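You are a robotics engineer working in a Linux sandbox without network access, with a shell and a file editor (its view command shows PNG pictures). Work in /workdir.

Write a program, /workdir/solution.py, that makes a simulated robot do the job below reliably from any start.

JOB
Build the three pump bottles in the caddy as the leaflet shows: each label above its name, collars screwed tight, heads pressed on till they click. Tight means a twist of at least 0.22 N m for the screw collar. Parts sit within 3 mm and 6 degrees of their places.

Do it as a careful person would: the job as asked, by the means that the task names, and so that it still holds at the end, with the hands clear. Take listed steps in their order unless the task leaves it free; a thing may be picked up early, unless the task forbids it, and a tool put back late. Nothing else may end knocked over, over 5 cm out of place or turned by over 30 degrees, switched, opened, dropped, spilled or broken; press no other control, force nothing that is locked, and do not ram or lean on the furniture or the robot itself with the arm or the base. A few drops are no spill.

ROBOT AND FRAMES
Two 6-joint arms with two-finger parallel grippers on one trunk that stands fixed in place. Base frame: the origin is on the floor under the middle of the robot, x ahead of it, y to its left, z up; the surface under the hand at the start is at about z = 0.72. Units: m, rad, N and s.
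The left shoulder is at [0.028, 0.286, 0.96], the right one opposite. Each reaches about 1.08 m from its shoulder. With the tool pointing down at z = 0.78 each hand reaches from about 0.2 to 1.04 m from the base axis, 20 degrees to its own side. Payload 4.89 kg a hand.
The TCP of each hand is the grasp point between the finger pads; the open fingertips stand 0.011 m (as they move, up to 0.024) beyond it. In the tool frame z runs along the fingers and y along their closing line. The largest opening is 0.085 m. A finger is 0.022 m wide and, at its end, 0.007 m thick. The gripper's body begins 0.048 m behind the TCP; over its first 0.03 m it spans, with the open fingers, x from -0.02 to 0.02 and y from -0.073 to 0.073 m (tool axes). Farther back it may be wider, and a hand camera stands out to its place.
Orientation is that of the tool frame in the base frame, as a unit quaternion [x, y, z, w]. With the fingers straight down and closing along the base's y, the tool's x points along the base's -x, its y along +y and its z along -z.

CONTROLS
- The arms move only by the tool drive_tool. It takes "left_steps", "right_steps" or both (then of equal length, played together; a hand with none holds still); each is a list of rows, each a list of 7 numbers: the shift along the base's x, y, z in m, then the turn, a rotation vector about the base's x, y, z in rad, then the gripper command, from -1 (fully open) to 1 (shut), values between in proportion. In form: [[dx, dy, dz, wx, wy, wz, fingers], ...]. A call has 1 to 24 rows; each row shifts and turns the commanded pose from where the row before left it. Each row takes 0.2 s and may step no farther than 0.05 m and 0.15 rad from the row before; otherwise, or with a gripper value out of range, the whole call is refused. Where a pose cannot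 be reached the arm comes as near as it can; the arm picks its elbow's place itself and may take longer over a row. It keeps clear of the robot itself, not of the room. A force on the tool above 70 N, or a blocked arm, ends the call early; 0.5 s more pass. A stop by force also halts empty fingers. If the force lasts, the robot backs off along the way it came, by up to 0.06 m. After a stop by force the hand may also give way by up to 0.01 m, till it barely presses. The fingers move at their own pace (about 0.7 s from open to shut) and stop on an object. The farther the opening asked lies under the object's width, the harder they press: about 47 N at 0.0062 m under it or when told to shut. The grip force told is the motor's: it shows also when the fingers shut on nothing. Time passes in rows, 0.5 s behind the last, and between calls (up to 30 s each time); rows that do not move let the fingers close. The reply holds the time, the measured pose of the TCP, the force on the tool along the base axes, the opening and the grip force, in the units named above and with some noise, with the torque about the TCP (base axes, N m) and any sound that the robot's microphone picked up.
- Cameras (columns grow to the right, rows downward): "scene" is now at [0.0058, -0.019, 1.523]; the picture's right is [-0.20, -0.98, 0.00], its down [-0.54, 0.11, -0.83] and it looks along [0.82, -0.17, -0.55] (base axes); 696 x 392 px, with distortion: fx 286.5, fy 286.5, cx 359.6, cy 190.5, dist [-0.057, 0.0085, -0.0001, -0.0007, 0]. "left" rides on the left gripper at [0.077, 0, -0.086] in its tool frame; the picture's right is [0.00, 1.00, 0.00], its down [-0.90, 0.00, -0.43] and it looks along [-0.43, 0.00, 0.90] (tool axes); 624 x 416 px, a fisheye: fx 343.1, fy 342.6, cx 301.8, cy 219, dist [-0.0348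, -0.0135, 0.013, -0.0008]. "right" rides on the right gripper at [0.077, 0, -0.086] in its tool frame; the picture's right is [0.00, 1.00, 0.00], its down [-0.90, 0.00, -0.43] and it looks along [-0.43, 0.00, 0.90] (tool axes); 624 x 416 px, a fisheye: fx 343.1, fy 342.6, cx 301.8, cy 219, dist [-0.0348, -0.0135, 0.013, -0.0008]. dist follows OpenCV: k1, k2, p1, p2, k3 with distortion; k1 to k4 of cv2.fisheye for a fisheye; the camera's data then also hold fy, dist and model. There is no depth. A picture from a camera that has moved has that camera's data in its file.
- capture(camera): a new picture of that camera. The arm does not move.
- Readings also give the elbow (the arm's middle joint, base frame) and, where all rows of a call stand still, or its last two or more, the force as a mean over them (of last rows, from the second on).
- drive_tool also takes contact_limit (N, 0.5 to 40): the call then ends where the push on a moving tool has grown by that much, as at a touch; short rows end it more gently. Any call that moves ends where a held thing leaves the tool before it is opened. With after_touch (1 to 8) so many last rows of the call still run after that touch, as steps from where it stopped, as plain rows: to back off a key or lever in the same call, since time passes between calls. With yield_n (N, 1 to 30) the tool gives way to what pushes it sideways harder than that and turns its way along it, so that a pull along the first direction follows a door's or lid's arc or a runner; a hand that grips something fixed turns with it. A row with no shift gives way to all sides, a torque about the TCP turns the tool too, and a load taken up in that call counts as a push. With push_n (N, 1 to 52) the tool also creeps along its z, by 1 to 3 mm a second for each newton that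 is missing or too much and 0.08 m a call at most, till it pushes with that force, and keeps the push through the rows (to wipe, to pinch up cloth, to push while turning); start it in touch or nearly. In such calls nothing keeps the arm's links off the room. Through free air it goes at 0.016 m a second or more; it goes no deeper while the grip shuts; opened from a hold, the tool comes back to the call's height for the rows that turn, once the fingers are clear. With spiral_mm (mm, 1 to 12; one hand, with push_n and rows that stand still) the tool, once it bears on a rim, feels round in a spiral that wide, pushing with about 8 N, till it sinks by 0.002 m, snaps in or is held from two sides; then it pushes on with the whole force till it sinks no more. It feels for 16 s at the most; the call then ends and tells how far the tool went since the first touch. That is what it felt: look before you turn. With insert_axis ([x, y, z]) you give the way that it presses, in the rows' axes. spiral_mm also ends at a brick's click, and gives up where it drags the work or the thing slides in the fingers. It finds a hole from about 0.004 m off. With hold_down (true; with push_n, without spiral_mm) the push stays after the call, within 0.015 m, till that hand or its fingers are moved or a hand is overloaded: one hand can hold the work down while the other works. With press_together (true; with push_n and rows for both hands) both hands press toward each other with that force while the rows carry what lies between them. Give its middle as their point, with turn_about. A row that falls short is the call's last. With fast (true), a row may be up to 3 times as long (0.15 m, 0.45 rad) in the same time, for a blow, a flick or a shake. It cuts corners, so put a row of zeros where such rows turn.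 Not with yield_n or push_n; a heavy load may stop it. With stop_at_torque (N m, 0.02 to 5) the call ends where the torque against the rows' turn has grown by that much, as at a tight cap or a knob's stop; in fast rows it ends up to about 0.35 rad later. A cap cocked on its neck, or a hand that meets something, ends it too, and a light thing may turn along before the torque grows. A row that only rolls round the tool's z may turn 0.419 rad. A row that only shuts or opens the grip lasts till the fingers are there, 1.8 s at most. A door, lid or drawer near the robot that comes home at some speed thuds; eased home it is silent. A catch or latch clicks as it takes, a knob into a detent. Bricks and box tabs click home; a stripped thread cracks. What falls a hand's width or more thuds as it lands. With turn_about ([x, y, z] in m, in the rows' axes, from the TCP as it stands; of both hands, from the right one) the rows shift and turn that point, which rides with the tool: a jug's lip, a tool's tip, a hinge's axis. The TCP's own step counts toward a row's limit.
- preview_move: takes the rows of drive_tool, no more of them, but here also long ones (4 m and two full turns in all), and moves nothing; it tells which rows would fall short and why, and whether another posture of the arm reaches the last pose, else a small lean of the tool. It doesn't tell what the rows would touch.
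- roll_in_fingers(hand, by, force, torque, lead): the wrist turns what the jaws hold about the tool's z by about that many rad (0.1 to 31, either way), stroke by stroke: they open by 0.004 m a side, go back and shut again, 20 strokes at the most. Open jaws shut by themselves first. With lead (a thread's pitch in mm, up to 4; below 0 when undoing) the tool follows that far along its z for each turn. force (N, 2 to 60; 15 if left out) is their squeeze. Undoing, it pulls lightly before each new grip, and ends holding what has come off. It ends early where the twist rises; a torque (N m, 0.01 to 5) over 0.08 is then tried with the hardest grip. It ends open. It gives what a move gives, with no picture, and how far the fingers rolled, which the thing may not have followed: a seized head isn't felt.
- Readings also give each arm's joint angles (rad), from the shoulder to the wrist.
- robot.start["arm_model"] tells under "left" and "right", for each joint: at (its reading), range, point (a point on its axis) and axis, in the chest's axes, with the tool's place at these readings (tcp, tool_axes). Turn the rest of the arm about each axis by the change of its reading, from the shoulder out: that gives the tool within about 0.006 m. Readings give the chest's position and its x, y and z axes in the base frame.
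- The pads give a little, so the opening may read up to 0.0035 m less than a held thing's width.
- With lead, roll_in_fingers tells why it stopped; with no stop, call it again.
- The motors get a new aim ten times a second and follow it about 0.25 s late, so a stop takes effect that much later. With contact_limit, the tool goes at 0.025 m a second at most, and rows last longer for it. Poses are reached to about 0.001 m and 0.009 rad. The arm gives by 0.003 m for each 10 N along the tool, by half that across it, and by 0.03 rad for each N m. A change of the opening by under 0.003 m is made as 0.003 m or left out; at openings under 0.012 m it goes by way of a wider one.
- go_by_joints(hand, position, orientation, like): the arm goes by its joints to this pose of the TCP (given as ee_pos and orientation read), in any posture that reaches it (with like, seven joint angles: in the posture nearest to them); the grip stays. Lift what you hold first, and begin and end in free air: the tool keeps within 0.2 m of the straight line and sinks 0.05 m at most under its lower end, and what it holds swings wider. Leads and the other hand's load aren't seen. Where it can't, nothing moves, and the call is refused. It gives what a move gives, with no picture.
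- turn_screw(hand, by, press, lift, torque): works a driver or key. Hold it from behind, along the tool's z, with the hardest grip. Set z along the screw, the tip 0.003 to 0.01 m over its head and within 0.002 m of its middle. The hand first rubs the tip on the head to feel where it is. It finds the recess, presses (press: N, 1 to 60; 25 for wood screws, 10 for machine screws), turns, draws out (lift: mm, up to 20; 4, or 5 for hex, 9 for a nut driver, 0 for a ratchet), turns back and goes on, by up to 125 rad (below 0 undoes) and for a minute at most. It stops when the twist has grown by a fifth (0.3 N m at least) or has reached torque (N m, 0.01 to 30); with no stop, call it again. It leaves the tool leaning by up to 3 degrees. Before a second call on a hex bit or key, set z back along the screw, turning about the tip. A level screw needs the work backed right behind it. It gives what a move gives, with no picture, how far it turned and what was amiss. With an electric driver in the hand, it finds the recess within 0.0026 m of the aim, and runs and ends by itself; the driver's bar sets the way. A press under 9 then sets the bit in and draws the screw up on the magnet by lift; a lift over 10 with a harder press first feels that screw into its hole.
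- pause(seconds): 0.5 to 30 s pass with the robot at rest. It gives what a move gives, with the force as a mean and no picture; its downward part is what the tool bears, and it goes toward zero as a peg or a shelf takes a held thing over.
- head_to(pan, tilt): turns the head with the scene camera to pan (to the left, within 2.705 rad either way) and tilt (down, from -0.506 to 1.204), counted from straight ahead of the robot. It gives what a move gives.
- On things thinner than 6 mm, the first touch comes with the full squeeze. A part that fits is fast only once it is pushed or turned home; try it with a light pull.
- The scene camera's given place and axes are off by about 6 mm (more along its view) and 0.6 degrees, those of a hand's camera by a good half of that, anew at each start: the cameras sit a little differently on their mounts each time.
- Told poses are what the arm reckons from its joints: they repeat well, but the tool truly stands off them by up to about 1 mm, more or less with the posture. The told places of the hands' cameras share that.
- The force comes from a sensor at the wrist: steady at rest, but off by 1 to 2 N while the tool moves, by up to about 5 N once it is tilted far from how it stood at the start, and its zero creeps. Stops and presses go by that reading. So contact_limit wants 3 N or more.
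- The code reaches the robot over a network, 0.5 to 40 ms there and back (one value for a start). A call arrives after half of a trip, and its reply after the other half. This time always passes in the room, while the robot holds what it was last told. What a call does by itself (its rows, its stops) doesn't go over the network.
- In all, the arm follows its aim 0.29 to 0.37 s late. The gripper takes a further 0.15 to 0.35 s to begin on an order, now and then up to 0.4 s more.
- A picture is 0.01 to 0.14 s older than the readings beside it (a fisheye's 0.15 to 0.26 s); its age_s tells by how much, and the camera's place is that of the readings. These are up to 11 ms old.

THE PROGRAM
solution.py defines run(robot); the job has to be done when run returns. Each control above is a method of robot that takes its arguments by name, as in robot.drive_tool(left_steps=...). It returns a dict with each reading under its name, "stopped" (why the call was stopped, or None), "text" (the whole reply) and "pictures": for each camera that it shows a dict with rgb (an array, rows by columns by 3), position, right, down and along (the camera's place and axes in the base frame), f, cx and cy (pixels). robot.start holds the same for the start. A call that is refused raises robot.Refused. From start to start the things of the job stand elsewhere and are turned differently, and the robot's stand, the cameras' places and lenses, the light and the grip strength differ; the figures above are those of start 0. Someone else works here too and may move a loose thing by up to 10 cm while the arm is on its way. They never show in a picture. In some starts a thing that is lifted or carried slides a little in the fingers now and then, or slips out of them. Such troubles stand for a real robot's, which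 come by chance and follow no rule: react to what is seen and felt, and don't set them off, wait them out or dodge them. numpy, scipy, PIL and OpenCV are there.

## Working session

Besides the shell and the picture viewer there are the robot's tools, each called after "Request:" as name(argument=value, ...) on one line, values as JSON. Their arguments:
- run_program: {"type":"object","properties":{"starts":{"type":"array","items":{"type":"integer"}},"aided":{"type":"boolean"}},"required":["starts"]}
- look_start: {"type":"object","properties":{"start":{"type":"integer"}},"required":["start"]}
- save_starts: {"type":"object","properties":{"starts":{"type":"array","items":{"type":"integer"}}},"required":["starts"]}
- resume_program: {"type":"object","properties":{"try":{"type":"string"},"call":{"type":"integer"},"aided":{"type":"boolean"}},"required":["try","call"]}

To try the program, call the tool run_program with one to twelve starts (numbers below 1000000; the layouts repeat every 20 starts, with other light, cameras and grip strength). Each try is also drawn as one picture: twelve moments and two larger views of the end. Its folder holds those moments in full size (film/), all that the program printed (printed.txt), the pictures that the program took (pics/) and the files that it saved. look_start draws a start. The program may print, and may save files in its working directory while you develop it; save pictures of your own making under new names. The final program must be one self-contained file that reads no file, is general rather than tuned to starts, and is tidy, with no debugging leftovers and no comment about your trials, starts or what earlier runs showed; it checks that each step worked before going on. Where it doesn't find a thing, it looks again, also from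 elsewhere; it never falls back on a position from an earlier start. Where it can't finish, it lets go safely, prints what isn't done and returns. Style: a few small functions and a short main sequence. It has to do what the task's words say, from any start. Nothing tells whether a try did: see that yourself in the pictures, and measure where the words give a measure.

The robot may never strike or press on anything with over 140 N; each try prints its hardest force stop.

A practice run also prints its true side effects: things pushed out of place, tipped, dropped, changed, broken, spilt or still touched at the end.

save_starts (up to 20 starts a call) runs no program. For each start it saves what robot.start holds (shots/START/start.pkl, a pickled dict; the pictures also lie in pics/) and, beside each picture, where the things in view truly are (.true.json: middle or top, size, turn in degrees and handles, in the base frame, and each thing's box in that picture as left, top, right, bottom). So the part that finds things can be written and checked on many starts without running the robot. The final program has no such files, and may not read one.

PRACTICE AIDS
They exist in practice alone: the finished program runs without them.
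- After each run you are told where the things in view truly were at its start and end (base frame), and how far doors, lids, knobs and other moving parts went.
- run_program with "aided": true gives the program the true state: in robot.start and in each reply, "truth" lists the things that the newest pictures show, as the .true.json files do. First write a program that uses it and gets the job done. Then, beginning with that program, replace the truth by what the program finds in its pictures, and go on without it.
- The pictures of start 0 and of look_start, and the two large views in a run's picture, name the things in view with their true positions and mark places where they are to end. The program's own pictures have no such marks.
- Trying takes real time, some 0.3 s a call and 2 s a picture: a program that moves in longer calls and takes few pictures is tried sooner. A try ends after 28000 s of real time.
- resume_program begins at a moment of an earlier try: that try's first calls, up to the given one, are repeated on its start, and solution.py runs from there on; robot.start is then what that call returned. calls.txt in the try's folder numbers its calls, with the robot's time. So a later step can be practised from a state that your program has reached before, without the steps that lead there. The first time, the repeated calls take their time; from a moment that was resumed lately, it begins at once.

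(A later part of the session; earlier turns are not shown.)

View /workdir/pics/m.png

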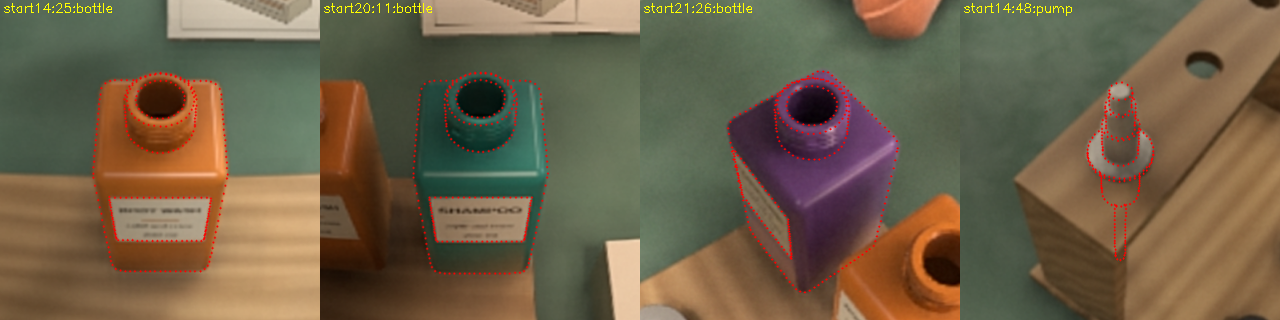

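```bash
cd /workdir; ls; ls dev; wc -l dev/see.py dev/act.py
```

```text
__pycache__
dev
pics
runs
shots
solution.py
start0
act.py
act_020.py
aided.py
aidlib.py
an1.py
an2.py
base.py
build.sh
cal1.py
d1.txt
d2.txt
dv.py
ev.py
exp.sh
h0.pkl
h1.pkl
lg.py
meas.py
mont.py
mount6.pkl
mounts.pkl
p0.pkl
p1.pkl
prog.py
prog_020.py
rec.py
see.py
see_020.py
see_v1.py
t1.py
t2.py
t3.py
t4.py
t5.py
t_cal.py
t_col.py
t_dim.py
t_hand.py
t_hand_sum.py
t_ov.py
t_pick.py
t_search.py
tl.py
vis.py
x1.py
x2.py
x3.py
  466 dev/see.py
  617 dev/act.py
 1083 total
```

```bash
cd /workdir; cat dev/see.py
```

```text
"""Build the three pump bottles in their caddy: bottles, pumps, collars, heads.

Things are found by fitting the outlines of their known shapes to the pictures of the hand cameras.
Poses are 4 x 4 matrices in the base frame. A hand's pose is unturned when its fingers point down.
"""
from copy import copy
from dataclasses import dataclass, replace
from functools import cache, cached_property
from itertools import permutations, product

import cv2
import numpy as np
from numpy.linalg import inv, norm
from scipy.optimize import least_squares
from scipy.spatial.transform import Rotation

MM = 0.001
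UP = np.array([0, 0, 1])
TABLE = 0.72
FAIR = 0.45     # the quality from which on a new find is believed
FAINT = 0.33    # ... and a fit to a thing that is expected there
TRIES = 8       # for each step


class Trouble(Exception):
    """A step did not go as it should."""


# ---------------------------------------------------------------- poses

def pose(shift=(0, 0, 0), turn=(0, 0, 0)):
    T = np.eye(4)
    T[:3, :3], T[:3, 3] = Rotation.from_rotvec(turn).as_matrix(), shift
    return T


def up(height):
    return pose((0, 0, height))


def spin(angle):
    return pose(turn=(0, 0, angle))


def lean(angle):
    return pose(turn=(0, -angle, 0))


def turn_of(T):
    return Rotation.from_matrix(T[:3, :3]).as_rotvec()


def yaw_of(T):
    return np.arctan2(T[1, 0] - T[0, 1], T[0, 0] + T[1, 1])


def tilt_of(T):
    return np.arccos(np.clip(T[2, 2], -1, 1))


def lean_of(T):
    return np.arctan2(T[2, 0], T[2, 2])


def heading_of(T):
    """The direction in which the top of a tilted thing points, or the turn of one that stands on an end."""
    return np.arctan2(*T[1::-1, 2 if abs(T[2, 2]) < 0.98 else 0])


def upright(T, height=None):
    return pose((*T[:2, 3], T[2, 3] if height is None else height), (0, 0, yaw_of(T)))


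def apply(T, points):
    return points @ T[:3, :3].T + T[:3, 3]


def unit(v):
    return v / (norm(v, axis=-1, keepdims=True) + 1e-12)


def grid(*axes):
    """All combinations of the values (mm), as points (m)."""
    return np.stack(np.meshgrid(*axes, indexing='ij'), -1).reshape(-1, 3) * MM


def span(reach, step):
    return np.arange(-(reach // step), reach // step + 1) * step


# ---------------------------------------------------------------- shapes

class Block:
    """A prism with round corners, given in mm. One without height is only a drawn line."""

    def __init__(self, half_x, half_y, corner, foot, top, fillet=0, at=(0, 0, 0), leaning=0):
        self.core = np.array([half_x - corner, half_y - corner]) * MM
        self.corner, self.foot, self.top, self.fillet = np.array([corner, foot, top, fillet]) * MM
        self.frame = pose(np.array(at) * MM) @ lean(leaning)
        angles = np.linspace(0, 2 * np.pi, 721) + 1e-3
        rim = self.farthest(np.c_[np.cos(angles), np.sin(angles)])
        run = np.r_[0, np.cumsum(norm(np.diff(rim, axis=0), axis=1))]
        stops = np.linspace(0, run[-1], int(min(run[-1] / (2 * MM), 60 + run[-1] / (12 * MM))), endpoint=False)
        self.rim = np.c_[np.interp(stops, run, rim[:, 0]), np.interp(stops, run, rim[:, 1])]

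    def farthest(self, normals):
        return np.sign(normals) * self.core + self.corner * normals

    def shell(self):
        heights = np.linspace(self.foot, self.top, 2 + min(int((self.top - self.foot) / (7 * MM)), 10))
        layers = [(1, z) for z in heights] + [(scale, self.foot) for scale in (0.2, 0.6)]
        return apply(self.frame, np.array([[*(scale * xy), z] for scale, z in layers for xy in self.rim[::2]]))

    def distance(self, points):
        def past(a, b):
            return np.hypot(np.maximum(a, 0), np.maximum(b, 0)) + np.minimum(np.maximum(a, b), 0)

        x, y, z = np.moveaxis((points - self.frame[:3, 3]) @ self.frame[:3, :3], -1, 0)
        side = past(np.abs(x) - self.core[0], np.abs(y) - self.core[1]) - self.corner
        end = np.abs(z - (self.foot + self.top) / 2) - (self.top - self.foot) / 2
        return past(side + self.fillet, end + self.fillet) - self.fillet

    def edges(self, eye):
        """Points and directions along the two rims and the two side contours, as seen from the eye."""
        eye = apply(inv(self.frame), eye)
        out = np.pad(unit(np.sign(self.rim) * np.maximum(np.abs(self.rim) - self.core + 1e-5, 0)), ((0, 0), (0, 1)))
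        along = np.cross(UP, out)
        points, directions = [], []
        for z, end in {self.foot: -UP, self.top: UP}.items():
            rim = np.c_[self.rim, np.full(len(out), z)]
            grazing = unit(np.cross(along, eye - rim))
            grazing *= np.sign((grazing * (out + end)).sum(1))[:, None]
            keep = ((grazing @ end > 0) & ((grazing * out).sum(1) > 0)) | (self.fillet == 0)
            points.append((rim + self.fillet * (grazing - out - end))[keep])
            directions.append(along[keep])
        heights = np.arange(self.foot + self.fillet + MM, self.top - self.fillet, max(2 * MM, (self.top - self.foot) / 16))
        for side in (-1, 1):
            xy = np.zeros(2)
            for _ in range(3):
                xy = self.farthest(unit(eye[:2] - xy)[::-1] * [-side, side])
            points.append(np.c_[np.tile(xy, (len(heights), 1)), heights])
            directions.append(np.tile(UP, (len(heights), 1)))
        return apply(self.frame, np.vstack(points)), np.vstack(directions) @ self.frame[:3, :3].T


def rod(radius, foot, top, **more):
    return Block(radius, radius, radius, foot, top, **more)


def ring(radius, z, count):
    angles = np.pi / 4 + np.arange(count) * 2 * np.pi / count
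    return np.c_[radius * np.cos(angles), radius * np.sin(angles), np.full(count, z)] * MM


@dataclass(eq=False)
class Kind:
    """A kind of thing. Its frame stands under its foot; labels and spouts face along -x."""
    name: str
    blocks: list
    colour: str = ''
    spots: np.ndarray = None    # points that show its colour
    rests: tuple = ()           # ways to rest: its tilt, its roll, and the step between the headings to try
    round: bool = False         # whether it may stand at any turn about its axis
    width: float = 0.0          # between the fingers
    holds: tuple = ()           # heights on its axis (mm) at which to pinch it; all but the first when it lies
    leaning: float = 0.0        # the hand's best lean on it
    entry: float = 0.0          # height of its foot over the table where it begins to enter its place
    landing: float = 0.0        # ... where it comes to rest there
    seat: float = 0.0           # ... when it is home

    @cached_property
    def shell(self):
        return np.vstack([block.shell() for block in self.blocks])


@dataclass(eq=False)
class Thing:
    kind: Kind
    pose: np.ndarray
    quality: float = 0.0        # how well it fits the picture, up to 1

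    @property
    def middle(self):
        main = self.kind.blocks[0]
        return (self.pose @ main.frame @ up((main.foot + main.top) / 2))[:3, 3]

    @property
    def lies(self):
        return tilt_of(self.pose) > 0.6

    @cached_property
    def shell(self):
        return apply(self.pose, self.kind.shell)

    def moved(self, shift=(0, 0, 0), turn=(0, 0, 0)):
        """The thing, shifted and turned about its middle."""
        return Thing(self.kind, pose(self.middle + shift, turn) @ pose(-self.middle) @ self.pose, self.quality)

    def swivelled(self, reach, step, axis=UP):
        return [self.moved(turn=angle * axis) for angle in span(reach, step)]

    def distance(self, points):
        local = apply(inv(self.pose), points)
        return np.min([block.distance(local) for block in self.kind.blocks if block.top > block.foot], axis=0)


def joined(things):
    """Several things as one, in the frame of the first."""
    blocks = []
    for thing in things:
        for block in map(copy, thing.kind.blocks):
            block.frame = inv(things[0].pose) @ thing.pose @ block.frame
            blocks.append(block)
    return Thing(replace(things[0].kind, blocks=blocks), things[0].pose)


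def gripper(opening):
    half, tip = opening / 2 / MM, 13 * (opening / 0.085) ** 2 - 24
    blocks = [Block(20, 42, 0, 48, 78), rod(45, 78, 240)]
    for side in (-1, 1):
        blocks += [Block(11, 4, 0, tip, tip + 38, at=(0, side * (half + 4), 0)),
                   Block(8, 6, 0, tip + 14, tip + 55, at=(0, side * (half + 8), 0)),
                   Block(20, 19, 0, tip + 47, 60, at=(0, side * (0.55 * half + 30), 0))]
    return Kind('hand', blocks)


FRONT = np.pi / 2
POCKETS = (74, 0, -74)
LABEL = grid([-25], [-14, 0, 14], [48, 56, 72, 80])
CAMERA = Block(11, 25, 0, 0, 35, at=(-77, 0, 86), leaning=0.445)
ARM = Kind('parked arm', [rod(110, -20, 400)])
BACKDROP = Kind('room for the leaflet', [Block(60, 190, 0, 0, 275, at=(325, 20, 0))])
CADDY = Kind('caddy', [Block(42, 116, 0, 0, 45)] + [Block(26.2, 26.2, 0, 45, 45, at=(0, y, 0)) for y in POCKETS],
             'pale', grid([-34, 34], span(108, 36), [45]))
RACK = Kind('pump board', [Block(80, 100, 0, 0, 9, at=(-45, 0, 0)), Block(25, 97, 0, 110, 117)]
            + [Block(25, 3.8, 0, 9, 110, at=(0, y, 0)) for y in (-93.2, 93.2)]
            + [rod(8.7, 117, 117, at=(0, y, 0)) for y in (-62, 0, 62)],
            'wood', grid([-19, 19], span(90, 30), [117]))
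BOTTLE = Kind('bottle', [Block(25, 25, 6, 0, 97.3, fillet=5), rod(13.1, 97, 113, fillet=1), rod(12.2, 113, 113), rod(8.8, 113, 113),
                         Block(20.3, 19.3, 0, 25, 25, at=(0, 0, 64), leaning=FRONT)],
              '', ring(24, 95, 4), ((0, 0, 0.2), (FRONT, 0, 0.2)), width=0.05, holds=(74, 40), entry=0.045, landing=0.012, seat=0.012)
BOTTLES = [replace(BOTTLE, name=colour + ' bottle', colour=colour) for colour in ('teal', 'purple', 'orange')]
PUMP = Kind('pump', [rod(13, 102, 104.2), rod(2.6, 0, 63), rod(8.2, 73, 102), rod(7, 104, 120.7), rod(5.4, 120, 132.5), rod(4, 132, 140)],
            'pale', np.vstack([ring(9, 104, 8), ring(3, 120, 4), grid([0], [0], [80, 90, 135])]), ((0, 0, 7), (1.47, 0, 0.13)),
            round=True, width=0.014, holds=(118, 121, 87, 40), entry=0.125, landing=0.023, seat=0.023)
COLLAR = Kind('collar', [rod(17, 0, 18), rod(7.5, 18, 18), rod(14, 0, 0)],
              'pale', ring(12.5, 18, 8), ((0, 0, 7), (0.43, 0, 0.785), (np.pi, 0, 7), (FRONT, 0, 0.25)),
              round=True, width=0.0345, holds=(9, 14), entry=0.163, landing=0.1205, seat=0.113)
HEAD = Kind('head', [rod(12, 0, 16.7), rod(10.6, 16, 18.7), rod(3.5, 10, 29.7, fillet=0.01, at=(0, 0, 14.8), leaning=FRONT),
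                     rod(3.4, 0, 6, at=(-29.7, 0, 14.8), leaning=2.22), rod(4.5, 0, 0)],
            'black', np.vstack([ring(8, 15, 4), grid([-17, -23, -29], [0], [15])]),
            ((0, 0, 0.25), (np.pi, 0, 0.25), (FRONT, 1.32, 0.25), (FRONT, -1.32, 0.25)),
            width=0.024, holds=(9, -4), leaning=0.4, entry=0.163, landing=0.162, seat=0.1548)
COLOURS = {  # ranges of hue, saturation and value
    'teal': ((145, 200), (0.33, 1), (0.12, 1)), 'purple': ((250, 325), (0.22, 1), (0.12, 1)),
    'orange': ((10, 40), (0.6, 1), (0.2, 1)), 'wood': ((18, 46), (0.28, 0.62), (0.3, 1)),
    'pale': ((0, 360), (0, 0.33), (0.25, 1)), 'black': ((0, 360), (0, 0.5), (0, 0.42))}


# ---------------------------------------------------------------- seeing

class View:
    """A picture from a hand's fisheye camera. Pixels and directions in it are complex numbers."""

    def __init__(self, picture, hand, mount):
        self.lens, self.hand, self.mount = picture, hand, mount
        self.told = pose(picture['position'], turn_of(np.c_[picture['right'], picture['down'], picture['along']]))
        self.rgb = cv2.GaussianBlur(picture['rgb'].astype(np.float32), (0, 0), 0.7)
        self.hsv = cv2.cvtColor(self.rgb / 255, cv2.COLOR_RGB2HSV)
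        green = self.rgb[..., 1] - self.rgb[..., ::2].max(2) > 0.04 * self.rgb[..., 1] + 1
        self.painted = {colour: (cv2.inRange(self.hsv, *np.transpose(ranges)) > 0) & (~green | (colour == 'teal'))
                        for colour, ranges in COLOURS.items()}
        slope = (cv2.Sobel(self.rgb, -1, 1, 0) + 1j * cv2.Sobel(self.rgb, -1, 0, 1)) / 8
        self.grain = (slope ** 2).sum(2) / ((np.abs(slope) ** 2).sum(2) + (1.5 + 0.03 * self.rgb.mean(2)) ** 2)

    @property
    def eye(self):
        return (self.told @ self.mount)[:3, 3]

    def project(self, points):
        x, y, z = np.moveaxis(apply(inv(self.told @ self.mount), points), -1, 0)
        r = np.hypot(x, y) + 1e-12
        angle = np.minimum(np.arctan2(r, z), 1.4)
        scale = angle * np.polyval([*self.lens['dist'][::-1], 1], angle ** 2) / r
        return self.lens['cx'] + self.lens['f'] * scale * x + 1j * (self.lens['cy'] + self.lens['fy'] * scale * y)

    def read(self, image, points):
        """The image's values where the points show; zero outside the picture."""
        pixels, (rows, columns) = self.project(points), image.shape
        inside = (pixels.real > 4) & (pixels.real < columns - 4) & (pixels.imag > 4) & (pixels.imag < rows - 4)
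        pixels = np.round(pixels * inside)
        return image[pixels.imag.astype(int), pixels.real.astype(int)] * inside

    def visible(self, points, things):
        shown = self.read(np.ones(self.grain.shape, bool), points)
        rays = points[:, None] + (self.eye - points)[:, None] * np.linspace(0.06, 0.95, 48)[:, None] ** 2
        for thing in (self.hand, *things):
            shown[shown] = thing.distance(rays[shown]).min(1) > -0.2 * MM
        return shown

    def share(self, colour, points, things):
        """The share of the points that show in this colour."""
        return np.mean(self.read(self.painted[colour], points) & self.visible(points, things))

    def merit(self, fit, others):
        """A fit's quality, lowered where its colour does not show."""
        return fit.quality * min(1, 0.2 + self.share(fit.kind.colour, apply(fit.pose, fit.kind.spots), others))

    def misses_label(self, part):
        return part.kind in BOTTLES and not part.lies and self.share('pale', apply(part.pose, LABEL), [part]) < 0.4

    def outline(self, thing, others):
        """The thing's visible edge points (in its own frame) and their normals in the picture."""
        eye = apply(inv(thing.pose), self.eye)
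        points, directions = map(np.vstack, zip(*(block.edges(eye) for block in thing.kind.blocks)))
        shown = self.visible(apply(thing.pose, points), [thing, *others])
        points, directions = points[shown], directions[shown]
        along = self.project(apply(thing.pose, points + 0.1 * MM * directions)) - self.project(apply(thing.pose, points))
        return points, 1j * along / (np.abs(along) + 1e-9)

    def nearest_edges(self, pixels, normals, reach):
        """The strongest edge across each outline point, and its weight."""
        steps = span(reach + 0.5, 0.25)
        line = pixels[:, None] + normals[:, None] * steps
        profile = np.mean([cv2.remap(self.rgb, np.float32(p.real), np.float32(p.imag), cv2.INTER_CUBIC)
                           for p in (line + side * normals[:, None] for side in (-1j, 0, 1j))], axis=0)
        slope = norm(profile[:, 4:] - profile[:, :-4], axis=2)
        peaks = (slope[:, 1:-1] >= slope[:, 2:]) & (slope[:, 1:-1] > slope[:, :-2])
        best = np.argmax(peaks * slope[:, 1:-1] / (1 + (steps[3:-3] / reach) ** 2), axis=1)
        a, b, c = (slope[np.arange(len(best)), best + k] for k in range(3))
        offset = steps[3 + best] + 0.25 * np.clip((a - c) / np.minimum(2 * (a - 2 * b + c), -1e-6), -1, 1)
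        return pixels + normals * offset, peaks.any(1) * b ** 2 / (b ** 2 + (2 + 0.03 * profile.mean((1, 2))) ** 2)


def best_shift(view, thing, shifts, others=()):
    """The thing, moved by that one of the shifts which lays its outline best along the picture's edges."""
    points, normals = view.outline(thing, others)
    grain = view.read(view.grain, apply(thing.pose, points) + shifts[:, None])
    scores = (grain * normals.conj() ** 2).real.sum(1) / (len(normals) + 5)
    return Thing(thing.kind, pose(shifts[scores.argmax()]) @ thing.pose, scores.max())


def refine(view, thing, others, doubt, expected):
    """Fit the thing's outline to the nearby edges. The doubt (mm, rad) is that about its expected pose."""
    doubt, pivot = np.array(doubt) * ([MM] * 3 + [1] * 3), pose(apply(expected, UP * thing.kind.spots[:, 2].mean()))
    start = inv(pivot) @ thing.pose @ inv(expected) @ pivot
    x = np.r_[start[:3, 3], turn_of(start)] / doubt

    def placed(x):
        return pivot @ pose(x[:3] * doubt[:3], x[3:] * doubt[3:]) @ inv(pivot) @ expected

    def misses(x):
        return ((view.project(apply(placed(x), points)) - edges) * normals.conj()).real

    for reach in (4, 3, 2, 1.5):
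        points, normals = view.outline(Thing(thing.kind, placed(x)), others)
        if len(points) < 12:
            return Thing(thing.kind, thing.pose)
        edges, weights = view.nearest_edges(view.project(apply(placed(x), points)), normals, reach)
        slopes = np.transpose([(misses(x + step) - misses(x)) / 0.01 for step in 0.01 * np.eye(6)])
        for _ in range(4):
            weighted = slopes.T * weights / (1 + (3 * misses(x) / reach) ** 2) * 60 / len(points)
            x = x - np.linalg.solve(weighted @ slopes + np.eye(6), weighted @ misses(x) + x)
    return Thing(thing.kind, placed(x), np.mean(weights / (1 + (misses(x) / 0.7) ** 2)))


def track(view, guesses, others, shifts, doubt):
    """Fit a thing that stands as in one of the guesses, or is moved from there by one of the shifts."""
    pairs = [(best_shift(view, guess, shifts, others), guess.pose) for guess in guesses]
    pairs.sort(key=lambda pair: -view.merit(pair[0], others))
    fits = [refine(view, shifted, others, doubt, expected) for shifted, expected in pairs[:4]]
    return max(fits, key=lambda fit: view.merit(fit, others))


def resting(kind):
    """For each way in which a loose part may rest: the part at all its headings, with its middle over the origin."""
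    things = [Thing(kind, lean(tilt) @ spin(roll)) for tilt, roll, _ in kind.rests]
    heights = [TABLE + (15 if kind is PUMP and not thing.lies else 6) * MM - thing.shell[:, 2].min() for thing in things]
    return [thing.moved((*-thing.middle[:2], height)).swivelled(3.2, rest[2]) for thing, height, rest in zip(things, heights, kind.rests)]


def identify(view, point, rests, others, reach):
    """Fit a thing in each way of resting on the line of sight through a point. An upright pose is preferred."""
    sight, fits = point - view.eye, []
    for things in rests:
        guesses = [thing.moved(view.eye + sight * (thing.middle - view.eye)[2] / sight[2] - thing.middle) for thing in things]
        standing = tilt_of(things[0].pose) < 0.1
        doubt = (4, 4, 5, *[0.01 if standing else 0.1] * 2, 0.15)
        fits.append(track(view, guesses, others, grid(span(reach, 1), span(reach, 1), [0]), doubt))
        fits[-1].quality = view.merit(fits[-1], others) * (1 if standing else 0.88)
    return max(fits, key=lambda fit: fit.quality)


def relocate(view, part, others, reach):
    """Fit a loose part anew, within reach (mm) of where it was seen."""
    guesses = [part] if part.kind.round and not part.lies else part.swivelled(0.2, 0.05)
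    fit = track(view, guesses, others, grid(span(reach, 1), span(reach, 1), span(reach / 2, 3)), (5, 5, 5, 0.1, 0.1, 0.2))
    if tilt_of(fit.pose) < 0.12:
        fit = refine(view, Thing(part.kind, upright(fit.pose)), others, (3, 3, 3, 0.001, 0.001, 0.1), upright(fit.pose))
    return fit


def distinct(things, apart):
    """The things from best to worst, without those that stand too near a better one."""
    kept = []
    for thing in sorted(things, key=lambda thing: -thing.quality):
        if all(norm((thing.middle - other.middle)[:2]) > apart for other in kept):
            kept.append(thing)
    return kept


def search(view, rests, others):
    """All fair fits of a kind in the view, trying each of its resting poses wherever its colour shows."""
    painted = view.painted[rests[0][0].kind.colour].copy()
    painted[int(view.project(apply(view.hand.pose, np.array([-0.011, 0, -0.011]))).imag):] = False    # the fingers' rows
    places = grid(span(220, 2.5), span(320, 2.5), [0]) + (view.eye + [0.08, 0, 0]) * [1, 1, 0]
    guesses = []
    for thing in sum(rests, []):
        spots = apply(thing.pose, thing.kind.spots)
        likely = places[view.read(painted, places[:, None] + spots[[0, -1]]).any(1)]
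        likely = likely[view.read(painted, likely[:, None] + spots).mean(1) > 0.7]
        tiles = np.round(likely / max(0.04, np.ptp(thing.kind.spots) / 2))
        for tile in np.unique(tiles, axis=0):
            near = likely[(tiles == tile).all(1)]
            guesses.append(best_shift(view, thing.moved(near.mean(0)), near - near.mean(0)))
    guesses = [replace(guess, quality=view.merit(guess, others)) for guess in distinct(guesses, 15 * MM)[:30]]
    fits = [identify(view, guess.middle, rests, others, 4) for guess in distinct(guesses, 15 * MM)[:6] if guess.quality > 0.1]
    return distinct([fit for fit in fits if fit.quality > FAIR], 20 * MM)


def calibrate(views, caddy):
    """A camera's true seat on its hand, from views of the caddy from several sides, the last one aslant."""
    corners = grid([-42, 42], [-116, 0, 116], [45])
    doubt = np.array([5 * MM] * 3 + [0.01] * 3 + [20 * MM, 20 * MM, 1 * MM, 0.1])

    def placed(x):
        return caddy.pose @ pose(x[6:9], (0, 0, x[9]))

    def misses(x):
        for view in views:
            view.mount = pose(x[:3], x[3:6])
        miss = np.array([view.project(apply(placed(x), corners)) for view in used]) - seen
        return np.r_[miss.real.ravel(), miss.imag.ravel(), 0.3 * x / doubt]

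    x = np.zeros(10)
    for used, reach in ((views[:-1], 24), (views, 0)):
        shifts = grid(span(reach, 1.5), span(reach, 1.5), [0])
        fits = [track(view, [Thing(CADDY, placed(x))], [], shifts, (9, 9, 9, 0.1, 0.1, 0.1)) for view in used]
        seen = np.array([view.project(apply(fit.pose, corners)) for view, fit in zip(used, fits)])
        x = least_squares(misses, x, x_scale=doubt).x
    if np.abs(misses(x)).max() > 1.5 or min(fit.quality for fit in fits) < 0.6:
        raise Trouble('the views of the caddy do not agree')
    return views[0].mount, Thing(CADDY, placed(x))


def bottle_order(view, caddy):
    """The bottles in the order of the colour strips over the names on the caddy's front."""
    def likeness(kind, y):
        strip = apply(caddy.pose, grid([-42], y + span(20, 2), [35]))
        hue, saturation = (view.read(view.hsv[..., channel], strip) for channel in (0, 1))
        return np.mean(saturation * np.cos(np.radians(hue - np.mean(COLOURS[kind.colour][0]))))

    order = max(permutations(BOTTLES), key=lambda order: sum(map(likeness, order, POCKETS)))
    if min(map(likeness, order, POCKETS)) < 0.15:
        raise Trouble("the caddy's name strips cannot be read")
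    return order
```

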